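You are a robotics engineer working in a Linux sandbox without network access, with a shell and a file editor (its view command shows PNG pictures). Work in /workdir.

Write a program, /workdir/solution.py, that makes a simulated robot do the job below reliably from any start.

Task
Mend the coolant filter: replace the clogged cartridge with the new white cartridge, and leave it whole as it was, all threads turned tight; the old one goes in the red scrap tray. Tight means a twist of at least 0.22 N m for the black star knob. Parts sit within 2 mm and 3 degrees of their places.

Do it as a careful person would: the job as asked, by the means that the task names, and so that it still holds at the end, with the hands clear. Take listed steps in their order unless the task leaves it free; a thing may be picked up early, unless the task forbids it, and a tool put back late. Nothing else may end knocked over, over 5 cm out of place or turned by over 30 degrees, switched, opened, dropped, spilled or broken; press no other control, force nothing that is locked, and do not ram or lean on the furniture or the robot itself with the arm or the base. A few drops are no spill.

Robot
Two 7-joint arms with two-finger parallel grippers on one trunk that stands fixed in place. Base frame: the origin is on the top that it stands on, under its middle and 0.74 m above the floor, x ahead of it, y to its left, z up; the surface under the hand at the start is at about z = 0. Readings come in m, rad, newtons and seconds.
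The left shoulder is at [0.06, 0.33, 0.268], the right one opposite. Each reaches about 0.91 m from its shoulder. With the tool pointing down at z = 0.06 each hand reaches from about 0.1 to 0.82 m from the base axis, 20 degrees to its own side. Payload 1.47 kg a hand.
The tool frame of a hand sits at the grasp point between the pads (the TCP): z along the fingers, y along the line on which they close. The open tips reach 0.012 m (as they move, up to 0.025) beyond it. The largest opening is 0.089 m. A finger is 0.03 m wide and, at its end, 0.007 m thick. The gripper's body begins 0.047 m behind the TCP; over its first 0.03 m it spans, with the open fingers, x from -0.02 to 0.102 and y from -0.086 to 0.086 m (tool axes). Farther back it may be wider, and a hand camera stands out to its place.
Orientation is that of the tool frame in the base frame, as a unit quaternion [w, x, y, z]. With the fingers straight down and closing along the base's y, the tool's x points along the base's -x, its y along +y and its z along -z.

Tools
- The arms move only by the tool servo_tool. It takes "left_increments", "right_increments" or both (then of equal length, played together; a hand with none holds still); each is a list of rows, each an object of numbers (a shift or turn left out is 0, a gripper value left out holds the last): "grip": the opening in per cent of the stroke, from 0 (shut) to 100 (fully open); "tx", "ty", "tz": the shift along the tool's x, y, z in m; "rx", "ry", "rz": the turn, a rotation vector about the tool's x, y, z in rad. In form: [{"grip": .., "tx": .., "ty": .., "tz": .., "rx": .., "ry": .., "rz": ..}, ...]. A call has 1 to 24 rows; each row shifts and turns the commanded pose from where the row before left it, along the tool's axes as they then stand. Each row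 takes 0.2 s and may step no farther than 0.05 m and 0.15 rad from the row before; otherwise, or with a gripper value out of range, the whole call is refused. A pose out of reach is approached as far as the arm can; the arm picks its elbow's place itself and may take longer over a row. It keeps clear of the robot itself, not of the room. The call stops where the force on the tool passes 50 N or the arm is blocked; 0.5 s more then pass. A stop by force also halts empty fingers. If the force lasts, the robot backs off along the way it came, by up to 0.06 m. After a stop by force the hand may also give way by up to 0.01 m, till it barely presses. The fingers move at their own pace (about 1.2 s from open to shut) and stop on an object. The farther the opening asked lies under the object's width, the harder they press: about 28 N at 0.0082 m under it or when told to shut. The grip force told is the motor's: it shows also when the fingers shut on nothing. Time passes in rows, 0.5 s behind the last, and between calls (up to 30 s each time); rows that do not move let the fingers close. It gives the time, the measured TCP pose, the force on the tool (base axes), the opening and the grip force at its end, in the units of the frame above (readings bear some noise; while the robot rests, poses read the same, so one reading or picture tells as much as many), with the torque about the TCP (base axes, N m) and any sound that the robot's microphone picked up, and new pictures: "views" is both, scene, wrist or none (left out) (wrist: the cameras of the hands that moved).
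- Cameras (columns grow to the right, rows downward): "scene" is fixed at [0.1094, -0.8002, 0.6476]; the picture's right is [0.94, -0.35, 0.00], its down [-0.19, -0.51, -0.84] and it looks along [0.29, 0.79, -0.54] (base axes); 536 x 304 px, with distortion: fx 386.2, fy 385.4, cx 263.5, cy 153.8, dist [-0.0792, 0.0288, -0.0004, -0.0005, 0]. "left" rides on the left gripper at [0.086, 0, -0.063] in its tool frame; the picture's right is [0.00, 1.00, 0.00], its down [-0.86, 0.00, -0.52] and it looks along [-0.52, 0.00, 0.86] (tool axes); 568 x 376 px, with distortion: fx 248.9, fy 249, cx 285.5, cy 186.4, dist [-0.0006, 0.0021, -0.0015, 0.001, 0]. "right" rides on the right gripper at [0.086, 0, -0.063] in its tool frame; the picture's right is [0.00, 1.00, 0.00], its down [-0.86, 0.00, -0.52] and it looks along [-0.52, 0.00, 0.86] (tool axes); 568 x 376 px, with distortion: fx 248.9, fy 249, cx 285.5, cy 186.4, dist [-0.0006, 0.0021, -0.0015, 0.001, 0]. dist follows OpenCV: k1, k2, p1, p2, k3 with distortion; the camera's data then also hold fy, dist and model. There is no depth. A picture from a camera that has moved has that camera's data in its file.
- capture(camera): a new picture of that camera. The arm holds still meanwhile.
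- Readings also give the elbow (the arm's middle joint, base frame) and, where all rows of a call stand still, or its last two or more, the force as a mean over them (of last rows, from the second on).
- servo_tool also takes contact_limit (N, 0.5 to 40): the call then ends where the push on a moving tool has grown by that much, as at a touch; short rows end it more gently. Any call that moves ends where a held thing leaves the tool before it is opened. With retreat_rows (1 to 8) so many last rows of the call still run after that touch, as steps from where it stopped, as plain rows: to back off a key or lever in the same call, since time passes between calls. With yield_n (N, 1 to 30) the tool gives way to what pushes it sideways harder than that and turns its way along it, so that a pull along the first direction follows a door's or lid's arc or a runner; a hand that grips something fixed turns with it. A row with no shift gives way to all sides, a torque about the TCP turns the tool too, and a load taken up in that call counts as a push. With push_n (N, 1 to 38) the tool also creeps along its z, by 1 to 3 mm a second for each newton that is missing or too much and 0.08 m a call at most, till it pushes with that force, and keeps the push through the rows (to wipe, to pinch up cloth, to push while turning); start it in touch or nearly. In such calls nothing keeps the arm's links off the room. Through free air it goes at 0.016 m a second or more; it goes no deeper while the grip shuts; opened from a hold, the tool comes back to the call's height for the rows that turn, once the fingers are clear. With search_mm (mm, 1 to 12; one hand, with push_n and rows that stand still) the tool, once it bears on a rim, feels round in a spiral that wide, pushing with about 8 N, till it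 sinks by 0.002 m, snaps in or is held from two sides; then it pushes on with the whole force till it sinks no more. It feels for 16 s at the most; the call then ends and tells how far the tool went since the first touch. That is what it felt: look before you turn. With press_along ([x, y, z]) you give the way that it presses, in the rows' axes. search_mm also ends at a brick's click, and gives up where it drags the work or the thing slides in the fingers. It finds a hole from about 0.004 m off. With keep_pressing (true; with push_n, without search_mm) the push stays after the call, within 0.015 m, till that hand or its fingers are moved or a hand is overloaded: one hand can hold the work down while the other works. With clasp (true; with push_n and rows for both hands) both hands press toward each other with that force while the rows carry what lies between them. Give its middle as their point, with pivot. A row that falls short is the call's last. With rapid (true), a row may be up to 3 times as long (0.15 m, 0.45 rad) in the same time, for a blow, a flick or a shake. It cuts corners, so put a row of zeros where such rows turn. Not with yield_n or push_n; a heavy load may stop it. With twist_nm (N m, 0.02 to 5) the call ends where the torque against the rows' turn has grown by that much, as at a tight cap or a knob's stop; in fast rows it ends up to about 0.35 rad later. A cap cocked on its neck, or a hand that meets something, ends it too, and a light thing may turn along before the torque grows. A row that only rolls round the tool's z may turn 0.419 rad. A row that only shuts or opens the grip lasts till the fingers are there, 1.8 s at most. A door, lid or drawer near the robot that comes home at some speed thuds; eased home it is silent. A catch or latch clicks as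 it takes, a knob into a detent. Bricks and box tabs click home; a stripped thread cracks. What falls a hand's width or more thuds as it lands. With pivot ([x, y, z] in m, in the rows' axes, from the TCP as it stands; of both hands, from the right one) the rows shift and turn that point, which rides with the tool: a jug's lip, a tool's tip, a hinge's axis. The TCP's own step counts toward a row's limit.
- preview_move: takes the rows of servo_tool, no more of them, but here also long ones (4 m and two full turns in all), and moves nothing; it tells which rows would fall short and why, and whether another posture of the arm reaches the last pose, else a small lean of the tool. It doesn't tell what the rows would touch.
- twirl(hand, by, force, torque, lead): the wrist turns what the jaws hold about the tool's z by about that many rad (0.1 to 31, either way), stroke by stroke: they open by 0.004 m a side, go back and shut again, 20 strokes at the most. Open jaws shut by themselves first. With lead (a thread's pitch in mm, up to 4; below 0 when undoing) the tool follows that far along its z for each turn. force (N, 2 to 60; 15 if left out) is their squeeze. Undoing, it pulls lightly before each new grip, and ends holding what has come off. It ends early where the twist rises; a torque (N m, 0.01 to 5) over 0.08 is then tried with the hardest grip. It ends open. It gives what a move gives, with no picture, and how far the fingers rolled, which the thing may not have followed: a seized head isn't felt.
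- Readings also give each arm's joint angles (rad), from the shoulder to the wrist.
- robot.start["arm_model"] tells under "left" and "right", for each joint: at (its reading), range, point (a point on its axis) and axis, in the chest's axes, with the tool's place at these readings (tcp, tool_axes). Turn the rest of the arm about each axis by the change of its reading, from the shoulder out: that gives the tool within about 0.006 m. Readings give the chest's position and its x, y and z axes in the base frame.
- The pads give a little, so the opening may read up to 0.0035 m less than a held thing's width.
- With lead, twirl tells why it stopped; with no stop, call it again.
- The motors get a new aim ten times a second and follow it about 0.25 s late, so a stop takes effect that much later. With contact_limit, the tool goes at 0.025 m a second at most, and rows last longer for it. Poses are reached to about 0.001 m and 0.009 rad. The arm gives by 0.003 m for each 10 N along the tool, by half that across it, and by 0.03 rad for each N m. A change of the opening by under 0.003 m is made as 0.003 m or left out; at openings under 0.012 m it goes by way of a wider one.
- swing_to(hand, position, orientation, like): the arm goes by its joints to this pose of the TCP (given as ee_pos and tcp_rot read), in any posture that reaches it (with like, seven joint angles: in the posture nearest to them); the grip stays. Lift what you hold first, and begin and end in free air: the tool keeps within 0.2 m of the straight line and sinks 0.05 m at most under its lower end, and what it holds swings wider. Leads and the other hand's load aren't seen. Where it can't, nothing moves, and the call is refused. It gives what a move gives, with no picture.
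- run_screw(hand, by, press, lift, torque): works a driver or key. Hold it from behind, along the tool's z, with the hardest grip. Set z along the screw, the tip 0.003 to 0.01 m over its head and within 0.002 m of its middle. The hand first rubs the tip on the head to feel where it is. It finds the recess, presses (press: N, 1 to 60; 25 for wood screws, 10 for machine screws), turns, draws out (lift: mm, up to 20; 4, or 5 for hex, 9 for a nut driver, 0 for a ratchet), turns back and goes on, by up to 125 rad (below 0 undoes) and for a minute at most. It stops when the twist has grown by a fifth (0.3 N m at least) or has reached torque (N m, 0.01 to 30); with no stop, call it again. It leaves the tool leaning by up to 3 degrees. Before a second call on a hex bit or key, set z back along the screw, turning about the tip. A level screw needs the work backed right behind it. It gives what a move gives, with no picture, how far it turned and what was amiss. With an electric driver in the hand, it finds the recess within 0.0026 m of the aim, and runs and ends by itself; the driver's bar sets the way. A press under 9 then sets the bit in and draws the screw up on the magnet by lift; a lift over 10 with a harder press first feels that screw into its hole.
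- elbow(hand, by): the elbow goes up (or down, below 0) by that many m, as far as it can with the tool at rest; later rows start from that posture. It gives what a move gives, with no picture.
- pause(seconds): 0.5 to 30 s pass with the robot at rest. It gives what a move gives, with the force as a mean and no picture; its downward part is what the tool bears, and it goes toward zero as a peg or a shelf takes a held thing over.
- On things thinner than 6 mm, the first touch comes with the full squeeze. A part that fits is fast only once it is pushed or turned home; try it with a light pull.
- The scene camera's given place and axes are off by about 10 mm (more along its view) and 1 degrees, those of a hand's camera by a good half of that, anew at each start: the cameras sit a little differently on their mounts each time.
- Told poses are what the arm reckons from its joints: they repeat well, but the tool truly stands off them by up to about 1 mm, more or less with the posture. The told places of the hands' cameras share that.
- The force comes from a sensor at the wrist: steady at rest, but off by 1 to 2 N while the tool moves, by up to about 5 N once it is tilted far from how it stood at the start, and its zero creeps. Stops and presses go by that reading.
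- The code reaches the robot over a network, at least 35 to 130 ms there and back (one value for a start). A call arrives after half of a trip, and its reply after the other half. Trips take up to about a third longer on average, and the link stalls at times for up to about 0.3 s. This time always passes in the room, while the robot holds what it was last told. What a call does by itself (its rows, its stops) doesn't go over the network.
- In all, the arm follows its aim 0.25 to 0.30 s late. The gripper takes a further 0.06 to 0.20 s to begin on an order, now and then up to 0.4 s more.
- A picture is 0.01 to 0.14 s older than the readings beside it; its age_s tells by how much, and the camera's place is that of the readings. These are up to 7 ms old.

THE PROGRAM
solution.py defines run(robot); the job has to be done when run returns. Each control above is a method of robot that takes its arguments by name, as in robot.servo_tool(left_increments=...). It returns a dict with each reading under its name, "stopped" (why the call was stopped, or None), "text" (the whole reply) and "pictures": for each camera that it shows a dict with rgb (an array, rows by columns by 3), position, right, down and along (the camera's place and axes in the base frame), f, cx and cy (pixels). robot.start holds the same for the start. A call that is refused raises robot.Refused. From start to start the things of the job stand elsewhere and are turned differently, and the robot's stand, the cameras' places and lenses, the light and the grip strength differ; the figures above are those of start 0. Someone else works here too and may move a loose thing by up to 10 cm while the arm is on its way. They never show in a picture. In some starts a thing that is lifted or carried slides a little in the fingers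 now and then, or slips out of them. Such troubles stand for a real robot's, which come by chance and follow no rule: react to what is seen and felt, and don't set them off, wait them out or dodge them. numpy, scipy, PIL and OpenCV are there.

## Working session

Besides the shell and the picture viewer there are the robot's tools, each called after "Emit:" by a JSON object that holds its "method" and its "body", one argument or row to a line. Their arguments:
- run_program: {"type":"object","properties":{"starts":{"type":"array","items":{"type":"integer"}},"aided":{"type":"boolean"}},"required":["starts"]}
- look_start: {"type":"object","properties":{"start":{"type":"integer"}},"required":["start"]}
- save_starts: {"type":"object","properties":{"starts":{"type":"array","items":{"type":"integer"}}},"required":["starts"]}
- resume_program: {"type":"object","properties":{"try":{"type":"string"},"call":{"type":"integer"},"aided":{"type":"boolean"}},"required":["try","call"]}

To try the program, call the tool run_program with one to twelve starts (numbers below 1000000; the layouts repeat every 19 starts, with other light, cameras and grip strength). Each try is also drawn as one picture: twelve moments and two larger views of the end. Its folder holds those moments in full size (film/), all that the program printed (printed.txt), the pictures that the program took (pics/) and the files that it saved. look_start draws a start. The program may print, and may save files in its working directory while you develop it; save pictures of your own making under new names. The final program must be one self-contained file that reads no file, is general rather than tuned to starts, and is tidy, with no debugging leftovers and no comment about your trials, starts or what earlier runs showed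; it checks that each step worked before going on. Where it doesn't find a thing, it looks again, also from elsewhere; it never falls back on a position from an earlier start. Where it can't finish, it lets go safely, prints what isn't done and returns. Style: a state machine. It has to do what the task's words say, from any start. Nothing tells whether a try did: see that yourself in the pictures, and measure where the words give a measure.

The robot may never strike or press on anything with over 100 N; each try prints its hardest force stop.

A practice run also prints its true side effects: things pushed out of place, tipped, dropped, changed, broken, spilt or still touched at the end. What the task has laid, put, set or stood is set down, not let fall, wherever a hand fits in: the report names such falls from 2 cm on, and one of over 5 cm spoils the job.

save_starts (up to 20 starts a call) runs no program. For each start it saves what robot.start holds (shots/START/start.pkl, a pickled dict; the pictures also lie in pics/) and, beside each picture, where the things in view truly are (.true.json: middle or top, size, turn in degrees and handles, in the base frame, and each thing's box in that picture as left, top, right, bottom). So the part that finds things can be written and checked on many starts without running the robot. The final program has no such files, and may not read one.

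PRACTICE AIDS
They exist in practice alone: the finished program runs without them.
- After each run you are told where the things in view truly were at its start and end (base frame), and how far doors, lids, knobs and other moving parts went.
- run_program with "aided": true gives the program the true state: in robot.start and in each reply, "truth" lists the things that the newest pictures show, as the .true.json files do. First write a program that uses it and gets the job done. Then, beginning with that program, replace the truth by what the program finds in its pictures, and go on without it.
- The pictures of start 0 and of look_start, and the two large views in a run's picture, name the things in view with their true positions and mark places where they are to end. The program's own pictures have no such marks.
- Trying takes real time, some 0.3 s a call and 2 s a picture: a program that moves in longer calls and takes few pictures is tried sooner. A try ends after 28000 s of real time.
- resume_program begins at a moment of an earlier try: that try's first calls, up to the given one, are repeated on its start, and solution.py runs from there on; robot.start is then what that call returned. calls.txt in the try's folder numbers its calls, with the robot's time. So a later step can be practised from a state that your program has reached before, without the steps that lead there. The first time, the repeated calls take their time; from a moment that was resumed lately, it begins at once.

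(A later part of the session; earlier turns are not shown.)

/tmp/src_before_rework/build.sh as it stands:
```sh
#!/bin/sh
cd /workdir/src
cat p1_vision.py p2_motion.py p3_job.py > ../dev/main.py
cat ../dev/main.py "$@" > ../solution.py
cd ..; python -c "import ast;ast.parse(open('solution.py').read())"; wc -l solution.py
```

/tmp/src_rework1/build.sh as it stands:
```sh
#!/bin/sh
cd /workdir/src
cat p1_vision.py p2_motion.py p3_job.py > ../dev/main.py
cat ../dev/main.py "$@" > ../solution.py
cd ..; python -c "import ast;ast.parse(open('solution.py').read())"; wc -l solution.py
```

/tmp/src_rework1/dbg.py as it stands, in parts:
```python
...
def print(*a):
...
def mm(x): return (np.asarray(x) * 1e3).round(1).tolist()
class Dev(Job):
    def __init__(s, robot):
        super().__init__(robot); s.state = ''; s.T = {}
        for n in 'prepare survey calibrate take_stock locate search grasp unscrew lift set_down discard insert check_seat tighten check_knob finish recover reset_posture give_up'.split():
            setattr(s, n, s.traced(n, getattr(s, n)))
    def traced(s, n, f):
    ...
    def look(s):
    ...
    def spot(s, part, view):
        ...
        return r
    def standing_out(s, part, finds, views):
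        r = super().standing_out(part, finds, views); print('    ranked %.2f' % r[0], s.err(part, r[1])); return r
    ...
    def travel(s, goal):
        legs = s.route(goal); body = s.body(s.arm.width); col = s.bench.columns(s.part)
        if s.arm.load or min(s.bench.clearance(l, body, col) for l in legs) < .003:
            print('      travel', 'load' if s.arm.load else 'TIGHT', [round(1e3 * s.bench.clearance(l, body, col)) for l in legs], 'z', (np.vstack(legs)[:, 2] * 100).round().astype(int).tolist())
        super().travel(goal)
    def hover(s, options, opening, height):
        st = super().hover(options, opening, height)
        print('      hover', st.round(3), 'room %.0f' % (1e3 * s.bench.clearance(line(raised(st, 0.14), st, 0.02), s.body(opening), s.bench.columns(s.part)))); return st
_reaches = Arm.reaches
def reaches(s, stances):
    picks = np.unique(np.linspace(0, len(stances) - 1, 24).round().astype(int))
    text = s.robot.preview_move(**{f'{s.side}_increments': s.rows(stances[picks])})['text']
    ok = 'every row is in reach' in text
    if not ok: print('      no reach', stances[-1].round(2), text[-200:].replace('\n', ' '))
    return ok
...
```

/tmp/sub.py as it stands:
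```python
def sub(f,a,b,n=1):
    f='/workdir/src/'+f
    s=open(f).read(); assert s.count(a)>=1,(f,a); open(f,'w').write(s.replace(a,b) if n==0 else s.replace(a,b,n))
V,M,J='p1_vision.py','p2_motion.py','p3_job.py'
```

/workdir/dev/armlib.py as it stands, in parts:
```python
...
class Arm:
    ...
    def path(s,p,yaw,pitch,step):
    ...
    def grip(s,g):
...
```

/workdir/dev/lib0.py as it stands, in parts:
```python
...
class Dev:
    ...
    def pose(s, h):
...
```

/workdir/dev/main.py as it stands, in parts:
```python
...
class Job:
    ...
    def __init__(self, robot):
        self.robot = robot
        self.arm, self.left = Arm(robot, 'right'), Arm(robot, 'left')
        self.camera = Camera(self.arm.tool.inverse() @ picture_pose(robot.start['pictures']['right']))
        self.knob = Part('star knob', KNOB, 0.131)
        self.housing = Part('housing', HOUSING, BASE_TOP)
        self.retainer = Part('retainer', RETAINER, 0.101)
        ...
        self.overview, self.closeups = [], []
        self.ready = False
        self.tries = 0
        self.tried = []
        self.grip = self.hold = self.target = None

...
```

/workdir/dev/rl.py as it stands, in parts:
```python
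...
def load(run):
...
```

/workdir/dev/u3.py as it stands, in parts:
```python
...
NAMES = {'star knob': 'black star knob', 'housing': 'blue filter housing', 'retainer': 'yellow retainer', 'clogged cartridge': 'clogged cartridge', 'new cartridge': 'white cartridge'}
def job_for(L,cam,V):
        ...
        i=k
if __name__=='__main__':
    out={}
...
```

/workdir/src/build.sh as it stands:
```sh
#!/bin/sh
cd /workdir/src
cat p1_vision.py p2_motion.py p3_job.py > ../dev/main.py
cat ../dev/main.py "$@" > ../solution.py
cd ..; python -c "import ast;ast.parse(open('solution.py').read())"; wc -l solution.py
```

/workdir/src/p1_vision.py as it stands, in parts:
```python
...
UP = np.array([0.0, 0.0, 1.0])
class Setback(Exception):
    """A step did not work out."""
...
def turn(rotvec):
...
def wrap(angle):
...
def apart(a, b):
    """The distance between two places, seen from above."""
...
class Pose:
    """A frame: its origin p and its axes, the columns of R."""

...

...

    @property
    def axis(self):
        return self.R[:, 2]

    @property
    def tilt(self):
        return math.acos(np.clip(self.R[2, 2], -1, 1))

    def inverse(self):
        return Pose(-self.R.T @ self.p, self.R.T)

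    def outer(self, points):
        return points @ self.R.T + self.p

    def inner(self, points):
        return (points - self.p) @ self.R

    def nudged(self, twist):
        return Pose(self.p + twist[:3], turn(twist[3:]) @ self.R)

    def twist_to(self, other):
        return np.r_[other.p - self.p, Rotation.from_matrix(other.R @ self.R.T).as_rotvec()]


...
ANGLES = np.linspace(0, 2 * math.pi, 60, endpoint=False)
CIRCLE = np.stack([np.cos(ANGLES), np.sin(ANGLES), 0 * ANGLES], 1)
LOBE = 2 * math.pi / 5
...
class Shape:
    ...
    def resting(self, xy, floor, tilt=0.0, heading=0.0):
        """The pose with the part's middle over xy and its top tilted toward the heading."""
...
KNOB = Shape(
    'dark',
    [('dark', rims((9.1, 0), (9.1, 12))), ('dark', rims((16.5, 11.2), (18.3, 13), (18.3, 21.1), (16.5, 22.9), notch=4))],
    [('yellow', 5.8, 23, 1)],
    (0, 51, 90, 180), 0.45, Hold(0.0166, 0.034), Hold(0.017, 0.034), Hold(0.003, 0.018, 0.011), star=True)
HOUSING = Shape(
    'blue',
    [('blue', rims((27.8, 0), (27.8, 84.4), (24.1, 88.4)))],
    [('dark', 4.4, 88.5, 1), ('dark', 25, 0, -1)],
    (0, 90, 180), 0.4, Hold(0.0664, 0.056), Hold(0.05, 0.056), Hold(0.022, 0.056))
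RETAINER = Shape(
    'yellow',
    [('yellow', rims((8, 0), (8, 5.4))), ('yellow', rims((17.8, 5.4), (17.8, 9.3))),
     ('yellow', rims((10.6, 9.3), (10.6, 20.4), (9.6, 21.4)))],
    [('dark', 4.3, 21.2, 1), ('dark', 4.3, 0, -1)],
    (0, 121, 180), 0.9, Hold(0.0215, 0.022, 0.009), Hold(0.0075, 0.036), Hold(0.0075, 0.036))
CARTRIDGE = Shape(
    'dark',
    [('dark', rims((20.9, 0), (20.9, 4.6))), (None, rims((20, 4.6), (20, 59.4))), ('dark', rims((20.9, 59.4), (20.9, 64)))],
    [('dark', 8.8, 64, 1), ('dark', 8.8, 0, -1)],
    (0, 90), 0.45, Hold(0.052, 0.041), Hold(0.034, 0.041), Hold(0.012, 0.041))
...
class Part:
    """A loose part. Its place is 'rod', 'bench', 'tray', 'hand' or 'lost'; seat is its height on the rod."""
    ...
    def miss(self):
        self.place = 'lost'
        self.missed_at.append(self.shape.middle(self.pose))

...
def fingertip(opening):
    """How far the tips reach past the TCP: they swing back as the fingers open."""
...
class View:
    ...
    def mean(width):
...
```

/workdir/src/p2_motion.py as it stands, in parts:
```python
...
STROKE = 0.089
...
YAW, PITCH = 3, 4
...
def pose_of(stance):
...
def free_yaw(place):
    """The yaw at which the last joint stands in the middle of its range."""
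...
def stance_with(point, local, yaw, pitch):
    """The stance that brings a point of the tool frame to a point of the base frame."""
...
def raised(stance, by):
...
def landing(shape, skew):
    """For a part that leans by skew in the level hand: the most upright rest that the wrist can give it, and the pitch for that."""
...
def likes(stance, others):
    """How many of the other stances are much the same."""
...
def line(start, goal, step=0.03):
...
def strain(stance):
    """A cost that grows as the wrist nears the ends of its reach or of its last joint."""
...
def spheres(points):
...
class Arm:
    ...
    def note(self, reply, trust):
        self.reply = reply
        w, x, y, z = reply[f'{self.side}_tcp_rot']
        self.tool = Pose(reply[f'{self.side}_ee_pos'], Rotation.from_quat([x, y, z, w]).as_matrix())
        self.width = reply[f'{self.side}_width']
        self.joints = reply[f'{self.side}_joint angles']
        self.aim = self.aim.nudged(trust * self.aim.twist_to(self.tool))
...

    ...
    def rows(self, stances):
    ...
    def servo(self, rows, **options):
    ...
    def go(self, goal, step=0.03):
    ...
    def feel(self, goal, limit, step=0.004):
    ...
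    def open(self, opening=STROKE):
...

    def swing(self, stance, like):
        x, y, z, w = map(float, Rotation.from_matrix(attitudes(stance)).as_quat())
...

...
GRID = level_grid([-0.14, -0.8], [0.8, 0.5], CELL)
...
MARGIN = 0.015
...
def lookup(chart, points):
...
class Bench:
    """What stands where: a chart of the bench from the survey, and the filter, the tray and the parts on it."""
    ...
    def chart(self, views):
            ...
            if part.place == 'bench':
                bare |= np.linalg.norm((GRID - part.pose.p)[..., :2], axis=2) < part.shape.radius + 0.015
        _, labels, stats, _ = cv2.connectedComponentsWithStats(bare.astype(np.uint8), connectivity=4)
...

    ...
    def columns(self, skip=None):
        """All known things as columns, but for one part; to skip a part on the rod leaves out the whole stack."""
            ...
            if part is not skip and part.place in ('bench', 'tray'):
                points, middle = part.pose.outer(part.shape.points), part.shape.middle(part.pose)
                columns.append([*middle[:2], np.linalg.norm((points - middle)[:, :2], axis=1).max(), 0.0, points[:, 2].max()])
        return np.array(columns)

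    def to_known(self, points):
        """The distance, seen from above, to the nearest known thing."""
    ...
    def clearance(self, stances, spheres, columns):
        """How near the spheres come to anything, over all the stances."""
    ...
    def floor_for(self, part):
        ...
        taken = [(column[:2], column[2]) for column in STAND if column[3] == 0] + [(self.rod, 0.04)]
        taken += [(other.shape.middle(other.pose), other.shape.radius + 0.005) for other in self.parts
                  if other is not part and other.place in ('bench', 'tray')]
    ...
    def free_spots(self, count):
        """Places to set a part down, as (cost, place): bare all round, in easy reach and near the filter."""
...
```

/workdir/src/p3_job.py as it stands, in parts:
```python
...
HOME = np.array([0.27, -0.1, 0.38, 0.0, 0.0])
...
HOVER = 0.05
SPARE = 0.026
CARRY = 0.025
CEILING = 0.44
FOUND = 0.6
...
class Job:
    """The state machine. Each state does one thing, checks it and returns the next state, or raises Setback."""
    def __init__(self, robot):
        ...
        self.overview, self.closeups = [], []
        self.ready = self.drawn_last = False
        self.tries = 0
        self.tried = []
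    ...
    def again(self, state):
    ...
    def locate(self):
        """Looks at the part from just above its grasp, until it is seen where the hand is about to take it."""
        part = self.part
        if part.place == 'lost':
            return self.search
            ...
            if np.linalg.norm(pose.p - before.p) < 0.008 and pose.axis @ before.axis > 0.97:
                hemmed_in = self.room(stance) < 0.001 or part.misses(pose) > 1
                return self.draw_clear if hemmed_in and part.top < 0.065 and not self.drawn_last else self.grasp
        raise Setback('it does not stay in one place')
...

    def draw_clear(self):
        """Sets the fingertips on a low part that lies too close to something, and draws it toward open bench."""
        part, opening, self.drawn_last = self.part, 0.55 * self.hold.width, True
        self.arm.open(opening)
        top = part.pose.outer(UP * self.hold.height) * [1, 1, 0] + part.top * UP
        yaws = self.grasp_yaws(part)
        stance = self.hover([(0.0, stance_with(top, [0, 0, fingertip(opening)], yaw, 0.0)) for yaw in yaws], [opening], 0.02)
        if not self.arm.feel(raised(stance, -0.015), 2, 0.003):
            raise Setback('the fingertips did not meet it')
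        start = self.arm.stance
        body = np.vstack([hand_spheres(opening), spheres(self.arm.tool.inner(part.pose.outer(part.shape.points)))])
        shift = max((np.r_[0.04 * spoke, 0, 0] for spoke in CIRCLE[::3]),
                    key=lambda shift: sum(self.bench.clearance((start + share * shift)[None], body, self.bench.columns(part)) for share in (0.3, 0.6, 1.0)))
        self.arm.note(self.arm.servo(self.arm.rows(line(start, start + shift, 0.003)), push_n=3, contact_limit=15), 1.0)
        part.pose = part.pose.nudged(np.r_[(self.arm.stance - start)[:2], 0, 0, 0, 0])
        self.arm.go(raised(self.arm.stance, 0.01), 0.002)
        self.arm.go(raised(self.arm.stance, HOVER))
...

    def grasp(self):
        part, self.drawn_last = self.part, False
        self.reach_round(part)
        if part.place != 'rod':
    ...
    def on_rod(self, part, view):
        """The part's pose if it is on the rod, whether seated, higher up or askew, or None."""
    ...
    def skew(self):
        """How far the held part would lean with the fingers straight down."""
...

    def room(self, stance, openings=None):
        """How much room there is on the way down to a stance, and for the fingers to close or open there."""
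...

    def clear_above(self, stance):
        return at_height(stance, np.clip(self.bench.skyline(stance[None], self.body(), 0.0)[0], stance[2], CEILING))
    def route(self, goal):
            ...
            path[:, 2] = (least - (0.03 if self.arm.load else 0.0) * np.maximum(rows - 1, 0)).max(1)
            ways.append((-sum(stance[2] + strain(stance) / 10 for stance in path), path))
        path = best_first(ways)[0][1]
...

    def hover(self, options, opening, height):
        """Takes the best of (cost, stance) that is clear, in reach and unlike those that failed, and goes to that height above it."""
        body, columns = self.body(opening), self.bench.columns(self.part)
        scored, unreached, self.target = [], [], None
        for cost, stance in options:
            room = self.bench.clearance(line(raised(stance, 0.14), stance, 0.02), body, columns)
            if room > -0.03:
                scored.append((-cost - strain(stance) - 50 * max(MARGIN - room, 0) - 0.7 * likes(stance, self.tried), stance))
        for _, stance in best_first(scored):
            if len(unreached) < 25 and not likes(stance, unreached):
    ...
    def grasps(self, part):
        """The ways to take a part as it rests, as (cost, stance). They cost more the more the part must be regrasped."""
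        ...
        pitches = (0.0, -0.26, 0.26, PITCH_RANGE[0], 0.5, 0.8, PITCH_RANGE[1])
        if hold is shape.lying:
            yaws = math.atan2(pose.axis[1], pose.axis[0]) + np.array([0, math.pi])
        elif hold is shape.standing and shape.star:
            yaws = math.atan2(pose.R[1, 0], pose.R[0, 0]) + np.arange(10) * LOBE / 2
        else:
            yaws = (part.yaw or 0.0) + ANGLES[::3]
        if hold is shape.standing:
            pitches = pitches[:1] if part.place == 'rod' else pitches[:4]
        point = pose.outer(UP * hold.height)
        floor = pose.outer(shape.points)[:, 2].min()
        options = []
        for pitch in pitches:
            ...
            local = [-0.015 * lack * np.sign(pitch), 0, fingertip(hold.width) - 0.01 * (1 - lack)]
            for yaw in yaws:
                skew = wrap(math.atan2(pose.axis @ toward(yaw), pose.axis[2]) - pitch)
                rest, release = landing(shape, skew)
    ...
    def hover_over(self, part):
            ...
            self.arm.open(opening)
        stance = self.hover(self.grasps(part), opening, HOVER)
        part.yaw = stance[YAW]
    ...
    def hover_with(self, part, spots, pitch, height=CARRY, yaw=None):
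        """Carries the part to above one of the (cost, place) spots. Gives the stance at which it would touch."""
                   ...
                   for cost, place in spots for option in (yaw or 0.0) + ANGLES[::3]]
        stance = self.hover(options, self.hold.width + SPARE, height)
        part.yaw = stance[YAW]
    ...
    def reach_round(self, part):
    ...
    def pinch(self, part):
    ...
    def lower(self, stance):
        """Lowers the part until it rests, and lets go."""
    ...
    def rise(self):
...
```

```bash
cd /workdir; cat > /tmp/ed3.py <<'E'
exec(open('/tmp/sub.py').read())
sub(J, "hemmed_in and part.top < 0.065 and not self.drawn_last else", "hemmed_in and part.top < 0.065 and self.tries % 3 < 2 else")
sub(J, "        self.ready = self.drawn_last = False\n", "        self.ready = False\n")
sub(J, "        part, self.drawn_last = self.part, False\n", "        part = self.part\n")
a=open('/workdir/src/'+J).read()
i=a.index('    def draw_clear(self'); k=a.index('    def grasp(self')
a=a[:i]+'''    def draw_clear(self):
        """Sets the fingertips on a low part that lies too close to something, and draws it toward open bench."""
        part, bench, arm, opening = self.part, self.bench, self.arm, 0.55 * self.hold.width
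        arm.open(opening)
        top = part.pose.outer(UP * self.hold.height) * [1, 1, 0] + part.top * UP
        stance = self.hover([(0.0, stance_with(top, fingertip(opening) * UP, yaw, 0.0)) for yaw in part.yaws], 0.02)
        if not arm.feel(raised(stance, -0.015), 2, 0.003):
            raise Setback('the fingertips did not meet it')
        start, body = arm.stance, np.vstack([self.body(), spheres(arm.tool.inner(part.points))])
        ways = [line(start, start + np.r_[0.04 * spoke, 0, 0], 0.003) for spoke in CIRCLE[::3]]
        arm.press_along(max(ways, key=lambda way: sum(bench.clearance(step[None], body, bench.columns(part)) for step in way[::4])))
        part.pose.p[:2] += (arm.stance - start)[:2]
        arm.go(raised(arm.stance, HOVER), 0.004)
        return self.again(self.locate)

'''+a[k:]
i=a.index('    def room(self'); k=a.index('    def clear_above')
a=a[:i]+'''    def room(self, stance):
        """How much room there is on the way down to a stance, and for the fingers to close or open there."""
        body = self.body(self.hold.width, self.hold.width + SPARE)
        return self.bench.clearance(line(raised(stance, 0.14), stance, 0.02), body, self.bench.columns(self.part))

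'''+a[k:]
open('/workdir/src/'+J,'w').write(a)
sub(J, "def hover(self, options, opening, height):", "def hover(self, options, height):")
sub(J, '''        body, columns = self.body(opening), self.bench.columns(self.part)
        scored, unreached''', '''        scored, unreached''')
sub(J, '''            room = self.bench.clearance(line(raised(stance, 0.14), stance, 0.02), body, columns)
            if room > -0.03:
                scored.append((-cost - strain(stance) - 50 * max(MARGIN - room, 0) - 0.7 * likes(stance, self.tried), stance))
''', '''            room = self.room(stance)
            if room > -0.03:
                cost += strain(stance) + 50 * max(MARGIN - room, 0) + 2 * (room < SNUG) + 0.7 * likes(stance, self.tried)
                scored.append((-cost, stance))
''')
sub(J, "self.room(stance) < 0.001 or", "self.room(stance) < SNUG or")
sub(J, "CARRY = 0.025\n", "SNUG = 0.002\nCARRY = 0.025\n")
sub(J, "self.hover(self.grasps(part), opening, HOVER)", "self.hover(self.grasps(part), HOVER)")
sub(J, "self.hover(options, self.hold.width + SPARE, height)", "self.hover(options, height)")
sub(J, '''        if hold is shape.lying:
            yaws = math.atan2(pose.axis[1], pose.axis[0]) + np.array([0, math.pi])
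        elif hold is shape.standing and shape.star:
            yaws = math.atan2(pose.R[1, 0], pose.R[0, 0]) + np.arange(10) * LOBE / 2
        else:
            yaws = (part.yaw or 0.0) + ANGLES[::3]
''', '')
sub(J, "        floor = pose.outer(shape.points)[:, 2].min()\n", "        floor = part.points[:, 2].min()\n")
sub(J, "            for yaw in yaws:\n                skew", "            for yaw in part.yaws:\n                skew")
sub(V, '''    @property
    def top(self):
        return self.pose.outer(self.shape.points)[:, 2].max()
''', '''    @property
    def points(self):
        return self.pose.outer(self.shape.points)

    @property
    def middle(self):
        return self.shape.middle(self.pose)

    @property
    def top(self):
        return self.points[:, 2].max()

    @property
    def yaws(self):
        """The headings of the hand at which the fingers close square on the part."""
        R, hold = self.pose.R, self.shape.hold(self.pose)
        if hold is self.shape.lying:
            return math.atan2(R[1, 2], R[0, 2]) + np.array([0, math.pi])
        if hold is self.shape.standing and self.shape.star:
            return math.atan2(R[1, 0], R[0, 0]) + np.arange(10) * LOBE / 2
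        return (self.yaw or 0.0) + ANGLES[::3]
''')
sub(V, "self.missed_at.append(self.shape.middle(self.pose))", "self.missed_at.append(self.middle)")
sub(J, "part.shape.middle(part.pose)", "part.middle", 0)
sub(M, '''                points, middle = part.pose.outer(part.shape.points), part.shape.middle(part.pose)
                columns.append([*middle[:2], np.linalg.norm((points - middle)[:, :2], axis=1).max(), 0.0, points[:, 2].max()])
''', '''                columns.append([*part.middle[:2], np.linalg.norm((part.points - part.middle)[:, :2], axis=1).max(), 0.0, part.top])
''')
sub(M, "(other.shape.middle(other.pose), other", "(other.middle, other")
sub(M, "(GRID - part.pose.p)[..., :2]", "(GRID - part.middle)[..., :2]")
sub(M, '''    def swing(self''', '''    def press_along(self, stances):
        self.note(self.servo(self.rows(stances), push_n=3), 1.0)

    def swing(self''')
# route: keep loads off other loose parts
sub(J, "            ways.append((-sum(stance[2] + strain(stance) / 10 for stance in path), path))", "            over = np.sum(self.bench.to_known(path) < 0.02) if self.arm.load else 0\n            ways.append((-sum(stance[2] + strain(stance) / 10 for stance in path) - 0.1 * over, path))")
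sub('dbg.py', "def hover(s, options, opening, height):\n        st = super().hover(options, opening, height)", "def hover(s, options, height):\n        st = super().hover(options, height)")
sub('dbg.py', "s.bench.clearance(line(raised(st, 0.14), st, 0.02), s.body(opening), s.bench.columns(s.part))", "s.room(st)")
sub('dbg.py', "s.body(s.arm.width)", "s.body()")
sub('dbg.py', "locate search grasp", "locate search draw_clear grasp")
E
python /tmp/ed3.py; src/build.sh; cat dev/u7.py
```

```text
1519 solution.py
from rl import *
import v1,glob,os,sys,collections,main
R=collections.defaultdict(list)
SH={'star knob':('KNOB',.131),'housing':('HOUSING',.042),'retainer':('RETAINER',.101),'clogged cartridge':('CARTRIDGE',.042),'new cartridge':('CARTRIDGE',.042)}
for run in sorted(os.path.basename(r) for r in glob.glob('/workdir/runs/019_*'))[int(sys.argv[1])::2]:
    if run=='019_start30': continue
    L,cam,V=load(run)
    for v in V:
        s=v.shot
        onrod=s['state'] in('check_seat','check_knob') or (s['state']=='locate' and apart(s['pose'][0],L['rod'])<.002)
        if not onrod and s['state']!='insert': continue
        res=[]
        for m in (v1,main):
            w=m.View(cam,v.picture,v.tool,v.opening); shape=getattr(m,SH[s['part']][0]); seat=SH[s['part']][1]
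            if not shape.star: shape=replace(shape,marks=[])
            if onrod:
                guesses=[Pose(L['rod']+(seat+up)*UP,turn(UP*spin)) for up in (0,.004,.008,.012) for spin in (np.arange(3)*LOBE/3 if shape.star else [0.])]
                shifts=[.0002*v.tool.R[:,0],.0005*v.tool.R[:,1],.004*UP]
                sh,p=best_first(m.fit(shape,g,[w],about(g.p,g,shifts,[.3*UP])) for g in guesses)[0]
                res+=[sh,1e3*(p.p[2]-seat)]
            else:
                guess,axes=v.tool@Pose(*s['grip']),v.tool.R.T
                fr=about(guess.outer(UP*shape.standing.height),guess,axes*[[.0003],[.0007],[.004]],axes*[[.005],[.02],[.2]])
                sh,p=best_first(m.fit(shape,guess.nudged(np.r_[sl*axes[2],0,0,0]),[w],fr,(8,5,3,2,2),.3) for sl in (0,.005))[0]
                res+=[sh,1e3*(p.p[2]-guess.p[2])]
        R[s['part'],'rod' if onrod else 'hand'].append(res)
for k in sorted(R):
    a=np.array(R[k]); print(k,len(a),'old share min/med %.2f %.2f dz %.1f..%.1f | new %.2f %.2f dz %.1f..%.1f'%(a[:,0].min(),np.median(a[:,0]),a[:,1].min(),a[:,1].max(),a[:,2].min(),np.median(a[:,2]),a[:,3].min(),a[:,3].max()))
```

```bash
cd /workdir/dev; cat > u11.py <<'E'
from u3 import *
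import collections
R=collections.defaultdict(list)
for run in sorted(os.path.basename(r) for r in glob.glob('/workdir/runs/022_*')+glob.glob('/workdir/runs/019_*'))[int(sys.argv[1])::2]:
    if run=='019_start30': continue
    L,cam,V=load(run); j=Job.__new__(Job); j.bench=Bench([]); j.bench.rod=L['rod']
    P={'star knob':Part('k',KNOB,.131),'housing':Part('h',HOUSING,.042),'retainer':Part('r',RETAINER,.101),'clogged cartridge':Part('c',CARTRIDGE,.042),'new cartridge':Part('c',CARTRIDGE,.042)}
    n=0
    for i,v in enumerate(V):
        s=v.shot
        onrod=s['state'] in('check_seat','check_knob') or (s['state']=='locate' and apart(s['pose'][0],L['rod'])<.002) or (s['state']=='search' and apart(v.tool.p,L['rod'])<.003)
        if not onrod: continue
        t=next((t for t in s['truth'] if t['name']==NAMES[s['part']]),None)
        there=t is not None and apart(t['centre'],L['rod'])<.015
        t0=time.process_time(); p=j.on_rod(P[s['part']],v); dt=time.process_time()-t0
        odd=(p is None)==there or (p is not None and p.tilt>.01) or (there and t['tilt']>3)
        R[s['part']].append(dt)
        if odd: print(run,i,s['state'],s['part'],'true',t and (t['centre'],t['tilt']),'got',p and (P[s['part']].shape.middle(p).round(3),round(math.degrees(p.tilt),1)))
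for k in R: print(k,len(R[k]),'%.2fs'%np.mean(R[k]))
E
python u11.py 0 > /tmp/o0 & python u11.py 1 > /tmp/o1; wait; cat /tmp/o0 /tmp/o1
```

```text
022_start65 34 locate housing true ([0.263, -0.048, 0.1], 9) got (array([ 0.263, -0.049,  0.1  ]), 8.9)
022_start65 35 search housing true ([0.263, -0.048, 0.1], 9) got (array([ 0.262, -0.048,  0.1  ]), 8.2)
022_start65 36 search housing true ([0.263, -0.048, 0.1], 9) got (array([ 0.263, -0.048,  0.101]), 7.1)
022_start65 37 search housing true ([0.263, -0.048, 0.1], 9) got (array([ 0.263, -0.049,  0.1  ]), 8.7)
022_start65 38 search housing true ([0.263, -0.048, 0.1], 9) got (array([ 0.263, -0.049,  0.1  ]), 8.7)
022_start65 58 search housing true ([0.263, -0.048, 0.1], 9) got (array([ 0.263, -0.048,  0.1  ]), 8.6)
022_start65 59 search housing true ([0.263, -0.048, 0.1], 9) got (array([ 0.263, -0.048,  0.101]), 6.8)
022_start65 60 search housing true ([0.263, -0.048, 0.1], 9) got (array([ 0.262, -0.048,  0.099]), 8.7)
022_start65 61 search housing true ([0.263, -0.048, 0.1], 9) got (array([ 0.263, -0.049,  0.1  ]), 9.1)
022_start65 81 search housing true ([0.263, -0.048, 0.1], 9) got (array([ 0.263, -0.048,  0.101]), 8.4)
022_start65 82 search housing true ([0.263, -0.048, 0.1], 9) got (array([ 0.263, -0.048,  0.101]), 7.3)
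022_start65 83 search housing true ([0.263, -0.048, 0.1], 9) got (array([ 0.263, -0.048,  0.099]), 8.8)
022_start65 84 search housing true ([0.263, -0.048, 0.1], 9) got (array([ 0.263, -0.048,  0.1  ]), 9.2)
022_start65 104 search housing true ([0.263, -0.048, 0.1], 9) got (array([ 0.263, -0.048,  0.099]), 8.8)
022_start65 105 search housing true ([0.263, -0.048, 0.1], 9) got (array([ 0.263, -0.048,  0.101]), 7.4)
022_start65 106 search housing true ([0.263, -0.048, 0.1], 9) got (array([ 0.263, -0.048,  0.1  ]), 8.6)
022_start65 107 search housing true ([0.263, -0.048, 0.1], 9) got (array([ 0.263, -0.049,  0.1  ]), 9.1)
022_start65 127 search housing true ([0.263, -0.048, 0.1], 9) got (array([ 0.263, -0.048,  0.101]), 8.4)
022_start65 128 search housing true ([0.263, -0.048, 0.1], 9) got (array([ 0.263, -0.048,  0.101]), 7.2)
022_start65 129 search housing true ([0.263, -0.048, 0.1], 9) got (array([ 0.263, -0.049,  0.101]), 8.5)
022_start65 130 search housing true ([0.263, -0.048, 0.1], 9) got (array([ 0.263, -0.048,  0.1  ]), 8.9)
022_start65 150 search housing true ([0.263, -0.048, 0.1], 9) got (array([ 0.263, -0.048,  0.101]), 8.4)
022_start65 151 search housing true ([0.263, -0.048, 0.1], 9) got (array([ 0.263, -0.048,  0.101]), 7.3)
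022_start65 152 search housing true ([0.263, -0.048, 0.1], 9) got (array([ 0.263, -0.049,  0.101]), 8.6)
022_start65 153 search housing true ([0.263, -0.048, 0.1], 9) got (array([ 0.263, -0.049,  0.1  ]), 9.0)
022_start65 176 search housing true ([0.263, -0.048, 0.1], 9) got (array([ 0.263, -0.049,  0.101]), 8.8)
022_start65 200 search housing true ([0.263, -0.048, 0.1], 9) got (array([ 0.263, -0.049,  0.1  ]), 8.9)
022_start65 224 search housing true ([0.263, -0.048, 0.1], 9) got (array([ 0.263, -0.049,  0.1  ]), 9.0)
star knob 21 0.32s
housing 52 0.07s
retainer 25 0.12s
clogged cartridge 11 0.12s
new cartridge 12 0.12s
019_start22 38 check_seat new cartridge true ([0.26, -0.05, 0.074], 180) got (array([ 0.26 , -0.049,  0.074]), 0.0)
022_start60 71 check_seat new cartridge true None got (array([ 0.259, -0.05 ,  0.074]), 0.0)
star knob 20 0.32s
housing 20 0.07s
retainer 35 0.12s
clogged cartridge 11 0.12s
new cartridge 22 0.12s
```

```bash
cd /workdir; cat > src/x_plant.py <<'E'

class Trial(Dev):
    """lays each part down close to an obstacle, shoves it against that, and lets the job go on from there"""
    def __init__(s, robot):
        super().__init__(robot)
        s.rng = np.random.default_rng(int(robot.start['pictures']['right']['rgb'].astype(np.int64).sum()))
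        s.planted = set(); plain = s.lift
        def lift():
            nxt = plain()
            if s.part.name not in s.planted:
                s.planted.add(s.part.name); return s.traced('plant', s.plant)
            return nxt
        s.lift = lift
    def plant(s):
        part, bench, arm = s.part, s.bench, s.arm
        places = GRID.reshape(-1, 3); d = lookup(bench.to_covered, places)
        ok = (np.abs(d - part.shape.radius - 0.04) < 0.004) & (places[:, 0] > 0.15) & (np.linalg.norm((places - bench.rod)[:, :2], axis=1) < 0.3) & (bench.to_known(places) > 0.03)
        places = places[ok]; places = places[s.rng.permutation(len(places))[:3]]
        pitch = 1.13 if s.rng.random() < (0.9 if part.shape.height > 0.05 else 0.5) else 0.0
        s.lower(s.hover_with(part, [(0.0, p) for p in places], pitch))
        for _ in range(2):
            pose = s.spot(part, s.look())
            if pose is None: break
            part.pose = pose; s.hold = part.shape.hold(pose)
            if part.top > 0.065: break
            gx, gy = np.gradient(cv2.GaussianBlur(bench.to_covered, (0, 0), 2)); way = -np.array([lookup(gx, part.middle), lookup(gy, part.middle)]); way /= np.linalg.norm(way)
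            dist = lookup(bench.to_covered, part.points).min() + 0.005
            if dist < 0.008: break
            opening = 0.55 * s.hold.width; arm.open(opening)
            top = part.pose.outer(UP * s.hold.height) * [1, 1, 0] + part.top * UP
            stance = s.hover([(0.0, stance_with(top, fingertip(opening) * UP, yaw, 0.0)) for yaw in part.yaws], 0.02)
            touched = arm.feel(raised(stance, -0.015), 2, 0.003); start = arm.stance
            arm.press_along(line(start, start + np.r_[min(dist, 0.08) * way, 0, 0, 0], 0.003))
            moved = (arm.stance - start)[:3]; before = part.middle
            part.pose.p[:2] += moved[:2]
            arm.go(raised(arm.stance, HOVER), 0.004); arm.open()
            s.look(); t = s.T[NAMES[part.name]]
            print('  PLANT', part.name, 'tilt %.0f' % math.degrees(pose.tilt), 'touched', touched, mm(start[2] - stance[2]), 'hand', mm(moved), 'part', mm((t['centre'] - before)[:2]), 'tilt', t['tilt'], 'across %.0f' % math.degrees(wrap(math.atan2(way[1], way[0]) - stance[YAW])))
        part.miss(); s.rise()
        return s.search
E
sed -i 's/^    def standing_out(s/    def draw_clear(s):\n        before = s.part.middle; r = super().draw_clear(); print("    DRAW", s.part.name, before.round(3), "hand", mm((s.part.middle - before)[:2])); return r\n    def standing_out(s/' src/dbg.py; src/build.sh dbg.py x_plant.py
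```

```text
1650 solution.py
```

Emit:
{"method": "run_program", "body": {
  "starts": [57,61,62,67],
  "aided": true
}}

```text
start 57: the program ran to its end; ended at 61 s after 33 calls; force stops 0; side effects: none; picture: runs/023_start57/film.png
truly, at the start (base frame, m): white cartridge middle [0.13, -0.182, 0.032], turned -103.0 degrees; blue filter housing middle [0.21, -0.05, 0.087], turned -90.0 degrees; black star knob middle [0.21, -0.05, 0.143], turned -90.0 degrees; scrap top [0.309, 0.128, 0.004], turned -104.0 degrees; red scrap tray middle [0.309, 0.128, 0.018], turned -104.0 degrees; leaflet middle [0.578, -0.141, 0.133], turned -86.0 degrees
truly, at the end (base frame, m): white cartridge middle [0.13, -0.182, 0.032], turned -103.0 degrees; blue filter housing middle [0.21, -0.05, 0.087], turned -90.0 degrees; black star knob middle [0.21, -0.05, 0.143], turned -90.0 degrees; scrap top [0.309, 0.128, 0.004], turned -104.0 degrees; red scrap tray middle [0.309, 0.128, 0.018], turned -104.0 degrees
CRASH Traceback (most recent call last):
  File "solution.py", line 1606, in run
    try: job.run()
         ~~~~~~~^^
  File "solution.py", line 958, in run
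    state = state()
  File "solution.py", line 1540, in g
    try: return f()
                ~^^
  File "solution.py", line 1005, in calibrate
    self.travel(self.clear_above(stance_with(top, [ahead, side, height], free_yaw(top) - roll - 0.1 * self.tries, 0.0)))
                ~~~~~~~~~~~~~~~~^^^^^^^^^^^^^^^^^^^^^^^^^^^^^^^^^^^^^^^^^^^^^^^^^^^^^^^^^^^^^^^^^^^^^^^^^^^^^^^^^^^^^^^
  File "solution.py", line 1377, in clear_above
    return at_height(stance, np.clip(self.bench.skyline(stance[None], self.body(), 0.0)[0], stance[2], CEILING))
                                                                      ~~~~~~~~~^^
  File "solution.py", line 1369, in body
    return np.vstack(hands + [spheres(self.grip.outer(self.part.shape.points))] * bool(self.arm.load))
                                      ^^^^^^^^^^^^^^^
AttributeError: 'NoneType' object has no attribute 'outer'

start 61: the program ran to its end; ended at 69 s after 33 calls; force stops 0; side effects: none; picture: runs/023_start61/film.png
truly, at the start (base frame, m): white cartridge middle [0.22, -0.274, 0.032], turned -176.0 degrees; blue filter housing middle [0.26, -0.15, 0.087], turned -90.0 degrees; black star knob middle [0.26, -0.15, 0.143], turned -90.0 degrees; scrap top [0.306, 0.047, 0.004], turned -122.0 degrees; leaflet middle [0.549, -0.056, 0.133], turned -97.0 degrees; red scrap tray middle [0.306, 0.047, 0.018], turned -122.0 degrees
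truly, at the end (base frame, m): white cartridge middle [0.22, -0.274, 0.032], turned -176.0 degrees; blue filter housing middle [0.26, -0.15, 0.087], turned -90.0 degrees; black star knob middle [0.26, -0.15, 0.143], turned -90.0 degrees; scrap top [0.306, 0.047, 0.004], turned -122.0 degrees; red scrap tray middle [0.306, 0.047, 0.018], turned -122.0 degrees; leaflet middle [0.549, -0.056, 0.133], turned -97.0 degrees
CRASH Traceback (most recent call last):
  File "solution.py", line 1606, in run
    try: job.run()
         ~~~~~~~^^
  File "solution.py", line 958, in run
    state = state()
  File "solution.py", line 1540, in g
    try: return f()
                ~^^
  File "solution.py", line 1005, in calibrate
    self.travel(self.clear_above(stance_with(top, [ahead, side, height], free_yaw(top) - roll - 0.1 * self.tries, 0.0)))
                ~~~~~~~~~~~~~~~~^^^^^^^^^^^^^^^^^^^^^^^^^^^^^^^^^^^^^^^^^^^^^^^^^^^^^^^^^^^^^^^^^^^^^^^^^^^^^^^^^^^^^^^
  File "solution.py", line 1377, in clear_above
    return at_height(stance, np.clip(self.bench.skyline(stance[None], self.body(), 0.0)[0], stance[2], CEILING))
                                                                      ~~~~~~~~~^^
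  File "solution.py", line 1369, in body
    return np.vstack(hands + [spheres(self.grip.outer(self.part.shape.points))] * bool(self.arm.load))
                                      ^^^^^^^^^^^^^^^
AttributeError: 'NoneType' object has no attribute 'outer'

start 62: the program ran to its end; ended at 64 s after 33 calls; force stops 0; side effects: none; picture: runs/023_start62/film.png
truly, at the start (base frame, m): white cartridge middle [0.282, -0.161, 0.032], turned -173.0 degrees; blue filter housing middle [0.21, -0.15, 0.087], turned -90.0 degrees; black star knob middle [0.21, -0.15, 0.143], turned -90.0 degrees; scrap top [0.173, 0.123, 0.004], turned -124.0 degrees; leaflet middle [0.482, -0.186, 0.133], turned -71.0 degrees
truly, at the end (base frame, m): white cartridge middle [0.282, -0.161, 0.032], turned -173.0 degrees; blue filter housing middle [0.21, -0.15, 0.087], turned -90.0 degrees; black star knob middle [0.21, -0.15, 0.143], turned -90.0 degrees; scrap top [0.173, 0.123, 0.004], turned -124.0 degrees; red scrap tray middle [0.173, 0.123, 0.018], turned -124.0 degrees
CRASH Traceback (most recent call last):
  File "solution.py", line 1606, in run
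    try: job.run()
         ~~~~~~~^^
  File "solution.py", line 958, in run
    state = state()
  File "solution.py", line 1540, in g
    try: return f()
                ~^^
  File "solution.py", line 1005, in calibrate
    self.travel(self.clear_above(stance_with(top, [ahead, side, height], free_yaw(top) - roll - 0.1 * self.tries, 0.0)))
                ~~~~~~~~~~~~~~~~^^^^^^^^^^^^^^^^^^^^^^^^^^^^^^^^^^^^^^^^^^^^^^^^^^^^^^^^^^^^^^^^^^^^^^^^^^^^^^^^^^^^^^^
  File "solution.py", line 1377, in clear_above
    return at_height(stance, np.clip(self.bench.skyline(stance[None], self.body(), 0.0)[0], stance[2], CEILING))
                                                                      ~~~~~~~~~^^
  File "solution.py", line 1369, in body
    return np.vstack(hands + [spheres(self.grip.outer(self.part.shape.points))] * bool(self.arm.load))
                                      ^^^^^^^^^^^^^^^
AttributeError: 'NoneType' object has no attribute 'outer'

start 67: the program ran to its end; ended at 66 s after 33 calls; force stops 0; side effects: none; picture: runs/023_start67/film.png
truly, at the start (base frame, m): white cartridge middle [0.118, -0.021, 0.032], turned 145.0 degrees; blue filter housing middle [0.16, -0.15, 0.087], turned -90.0 degrees; black star knob middle [0.16, -0.15, 0.143], turned -90.0 degrees; scrap top [0.216, 0.123, 0.004], turned -99.0 degrees; leaflet middle [0.444, -0.067, 0.133], turned -81.0 degrees; red scrap tray middle [0.216, 0.123, 0.018], turned -99.0 degrees
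truly, at the end (base frame, m): white cartridge middle [0.118, -0.021, 0.032], turned 145.0 degrees; blue filter housing middle [0.16, -0.15, 0.087], turned -90.0 degrees; black star knob middle [0.16, -0.15, 0.143], turned -90.0 degrees; scrap top [0.216, 0.123, 0.004], turned -99.0 degrees; red scrap tray middle [0.216, 0.123, 0.018], turned -99.0 degrees; leaflet middle [0.444, -0.067, 0.133], turned -81.0 degrees
CRASH Traceback (most recent call last):
  File "solution.py", line 1606, in run
    try: job.run()
         ~~~~~~~^^
  File "solution.py", line 958, in run
    state = state()
  File "solution.py", line 1540, in g
    try: return f()
                ~^^
  File "solution.py", line 1005, in calibrate
    self.travel(self.clear_above(stance_with(top, [ahead, side, height], free_yaw(top) - roll - 0.1 * self.tries, 0.0)))
                ~~~~~~~~~~~~~~~~^^^^^^^^^^^^^^^^^^^^^^^^^^^^^^^^^^^^^^^^^^^^^^^^^^^^^^^^^^^^^^^^^^^^^^^^^^^^^^^^^^^^^^^
  File "solution.py", line 1377, in clear_above
    return at_height(stance, np.clip(self.bench.skyline(stance[None], self.body(), 0.0)[0], stance[2], CEILING))
                                                                      ~~~~~~~~~^^
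  File "solution.py", line 1369, in body
    return np.vstack(hands + [spheres(self.grip.outer(self.part.shape.points))] * bool(self.arm.load))
                                      ^^^^^^^^^^^^^^^
AttributeError: 'NoneType' object has no attribute 'outer'
```

```bash
cd /workdir; python - <<'E'
exec(open('/tmp/sub.py').read())
sub(J, '''        return np.vstack(hands + [spheres(self.grip.outer(self.part.shape.points))] * bool(self.arm.load))
''', '''        return np.vstack(hands + ([spheres(self.grip.outer(self.part.shape.points))] if self.arm.load else []))
''')
E
src/build.sh dbg.py x_plant.py; python -m pyflakes solution.py 2>&1 | head
```

```text
1650 solution.py
python3.13: No module named pyflakes
```

Emit:
{"method": "run_program", "body": {
  "starts": [57,61],
  "aided": true
}}

```text
start 57: the program ran to its end; ended at 298 s after 64 calls; force stops 0; side effects: cf knob is still touched; picture: runs/024_start57/film.png
truly, at the start (base frame, m): white cartridge middle [0.13, -0.182, 0.032], turned -103.0 degrees; blue filter housing middle [0.21, -0.05, 0.087], turned -90.0 degrees; black star knob middle [0.21, -0.05, 0.143], turned -90.0 degrees; scrap top [0.309, 0.128, 0.004], turned -104.0 degrees; red scrap tray middle [0.309, 0.128, 0.018], turned -104.0 degrees; leaflet middle [0.578, -0.141, 0.133], turned -86.0 degrees
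truly, at the end (base frame, m): white cartridge middle [0.13, -0.182, 0.032], turned -103.0 degrees; blue filter housing middle [0.21, -0.05, 0.087], turned -90.0 degrees; black star knob middle [0.21, -0.05, 0.169], turned -2.0 degrees; scrap top [0.309, 0.128, 0.004], turned -104.0 degrees; red scrap tray middle [0.309, 0.128, 0.018], turned -104.0 degrees; leaflet middle [0.578, -0.141, 0.133], turned -86.0 degrees
CRASH Traceback (most recent call last):
  File "solution.py", line 1606, in run
    try: job.run()
         ~~~~~~~^^
  File "solution.py", line 958, in run
    state = state()
  File "solution.py", line 1540, in g
    try: return f()
                ~^^
  File "solution.py", line 1630, in plant
    s.lower(s.hover_with(part, [(0.0, p) for p in places], pitch))
            ~~~~~~~~~~~~^^^^^^^^^^^^^^^^^^^^^^^^^^^^^^^^^^^^^^^^^
  File "solution.py", line 1466, in hover_with
    stance = self.hover(options, height)
  File "solution.py", line 1584, in hover
    st = super().hover(options, height)
  File "solution.py", line 1418, in hover
    if self.arm.reaches(np.vstack(self.route(raised(stance, height)) + [stance])):
                                  ~~~~~~~~~~^^^^^^^^^^^^^^^^^^^^^^^^
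  File "solution.py", line 1577, in route
    s.legs = super().route(goal); return s.legs
             ~~~~~~~~~~~~~^^^^^^
  File "solution.py", line 1391, in route
    over = np.sum(self.bench.to_known(path) < 0.02) if self.arm.load else 0
                  ~~~~~~~~~~~~~~~~~~~^^^^^^
  File "solution.py", line 857, in to_known
    return nearest if self.tray is None else np.where(self.in_tray(points), 0.0, nearest)
                                                      ~~~~~~~~~~~~^^^^^^^^
  File "solution.py", line 836, in in_tray
    return np.all(np.abs(self.tray.inner(points)[..., :2]) < TRAY_SIZE / 2 - margin, -1)
                         ~~~~~~~~~~~~~~~^^^^^^^^
  File "solution.py", line 75, in inner
    return (points - self.p) @ self.R
            ~~~~~~~^~~~~~~~
ValueError: operands could not be broadcast together with shapes (25,5) (3,)

start 61: the program ran to its end; ended at 314 s after 65 calls; force stops 0; side effects: cf knob is still touched; picture: runs/024_start61/film.png
truly, at the start (base frame, m): white cartridge middle [0.22, -0.274, 0.032], turned -176.0 degrees; blue filter housing middle [0.26, -0.15, 0.087], turned -90.0 degrees; black star knob middle [0.26, -0.15, 0.143], turned -90.0 degrees; scrap top [0.306, 0.047, 0.004], turned -122.0 degrees; leaflet middle [0.549, -0.056, 0.133], turned -97.0 degrees; red scrap tray middle [0.306, 0.047, 0.018], turned -122.0 degrees
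truly, at the end (base frame, m): white cartridge middle [0.22, -0.274, 0.032], turned -176.0 degrees; blue filter housing middle [0.26, -0.15, 0.087], turned -90.0 degrees; black star knob middle [0.26, -0.15, 0.169], turned 29.0 degrees; scrap top [0.306, 0.047, 0.004], turned -122.0 degrees; red scrap tray middle [0.306, 0.047, 0.018], turned -122.0 degrees; leaflet middle [0.549, -0.056, 0.133], turned -97.0 degrees
CRASH Traceback (most recent call last):
  File "solution.py", line 1606, in run
    try: job.run()
         ~~~~~~~^^
  File "solution.py", line 958, in run
    state = state()
  File "solution.py", line 1540, in g
    try: return f()
                ~^^
  File "solution.py", line 1630, in plant
    s.lower(s.hover_with(part, [(0.0, p) for p in places], pitch))
            ~~~~~~~~~~~~^^^^^^^^^^^^^^^^^^^^^^^^^^^^^^^^^^^^^^^^^
  File "solution.py", line 1466, in hover_with
    stance = self.hover(options, height)
  File "solution.py", line 1584, in hover
    st = super().hover(options, height)
  File "solution.py", line 1418, in hover
    if self.arm.reaches(np.vstack(self.route(raised(stance, height)) + [stance])):
                                  ~~~~~~~~~~^^^^^^^^^^^^^^^^^^^^^^^^
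  File "solution.py", line 1577, in route
    s.legs = super().route(goal); return s.legs
             ~~~~~~~~~~~~~^^^^^^
  File "solution.py", line 1391, in route
    over = np.sum(self.bench.to_known(path) < 0.02) if self.arm.load else 0
                  ~~~~~~~~~~~~~~~~~~~^^^^^^
  File "solution.py", line 857, in to_known
    return nearest if self.tray is None else np.where(self.in_tray(points), 0.0, nearest)
                                                      ~~~~~~~~~~~~^^^^^^^^
  File "solution.py", line 836, in in_tray
    return np.all(np.abs(self.tray.inner(points)[..., :2]) < TRAY_SIZE / 2 - margin, -1)
                         ~~~~~~~~~~~~~~~^^^^^^^^
  File "solution.py", line 75, in inner
    return (points - self.p) @ self.R
            ~~~~~~~^~~~~~~~
ValueError: operands could not be broadcast together with shapes (31,5) (3,)
```

```bash
cd /workdir; sed -i 's/self.bench.to_known(path) < 0.02/self.bench.to_known(path[:, :3]) < 0.02/' src/p3_job.py; src/build.sh dbg.py x_plant.py; cat > dev/smoke.py <<'E'
"""runs the motion side on a kinematic stub"""
from u3 import *
class Stub:
    class Refused(Exception): pass
    def __init__(s,pic): s.pose=pose_of(HOME); s.w=.089; s.held=.03; s.pic=pic; s.start=s.reply(); s.n=0
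    def reply(s,stopped=None):
        x,y,z,w=Rotation.from_matrix(s.pose.R).as_quat(); r={'stopped':stopped,'text':'every row is in reach','pictures':{'right':s.pic}}
        st=s.pose.R[:,1]
        for k in('left','right'): r.update({k+'_tcp_rot':[w,x,y,z],k+'_ee_pos':s.pose.p.copy(),k+'_width':s.w,k+'_joint angles':[0,0,0,0,0,0,wrap(free_yaw(s.pose.p)-math.atan2(-st[0],st[1]))]})
        return r
    def servo_tool(s,right_increments=None,**k):
        s.n+=1
        for r in right_increments:
            t=np.array([r.get(a,0) for a in('tx','ty','tz','rx','ry','rz')]); assert np.linalg.norm(t[:3])<=.05 and np.linalg.norm(t[3:])<=.15,t
            s.pose=s.pose@Pose(t[:3],turn(t[3:]))
            if 'grip' in r: s.w=max(r['grip']*STROKE/100,s.held if r['grip']==0 else 0)
        assert 0<len(right_increments)<=24
        return s.reply('touch' if k.get('contact_limit',9)<=3 else None)
    def preview_move(s,**k): return s.reply()
if __name__=='__main__':
    L,cam,V=load('024_start61'); j0=job_for(L,cam,V); r=Stub(V[0].picture); j=Job(r); j.camera=cam; j.bench=j0.bench; j.bench.parts[:]=[j.knob,j.housing,j.retainer,j.old,j.new]
    for p in j.bench.parts: p.pose=Pose(j.bench.rod+p.seat*UP)
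    j.new.place='bench'; j.new.pose=j0.new.pose; j.ready=True
    for part in (j.knob,j.housing,j.retainer,j.old):
        for rest in part.shape.rests:
            j.steps=[(part,'bench')]; part.place='bench'; part.pose=part.shape.resting(np.array([.36,-.3,0]),0,math.radians(rest),.5); r.held=part.shape.hold(part.pose).width
            t0=time.process_time(); st=j.hover_over(part); t1=time.process_time()
            if part.top<.065: j.draw_clear(); j.tries=0
            j.reach_round(part); j.pinch(part); j.lift(); rs,pitch=landing(part.shape,j.skew()); j.lower(j.hover_with(part,j.bench.free_spots(3),pitch))
            print(part.name,rest,'grasp pitch',st[4].round(2),'release',round(pitch,2),'-> rest',round(math.degrees(rs)),round(math.degrees(part.pose.tilt)),'hover cpu %.1f'%(t1-t0))
        part.place='rod'; part.pose=Pose(j.bench.rod+part.seat*UP)
E
cd dev; python smoke.py
```

```text
1650 solution.pyTraceback (most recent call last):
  File "/workdir/dev/smoke.py", line 21, in <module>
    L,cam,V=load('024_start61'); j0=job_for(L,cam,V); r=Stub(V[0].picture); j=Job(r); j.camera=cam; j.bench=j0.bench; j.bench.parts[:]=[j.knob,j.housing,j.retainer,j.old,j.new]
                                    ~~~~~~~^^^^^^^^^
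  File "/workdir/dev/u3.py", line 12, in job_for
    j.take_stock(); return j
    ~~~~~~~~~~~~^^
  File "/workdir/dev/main.py", line 1021, in take_stock
    rests = new.shape.rests[:1 + self.tries]
                                 ^^^^^^^^^^
AttributeError: 'Job' object has no attribute 'tries'
```

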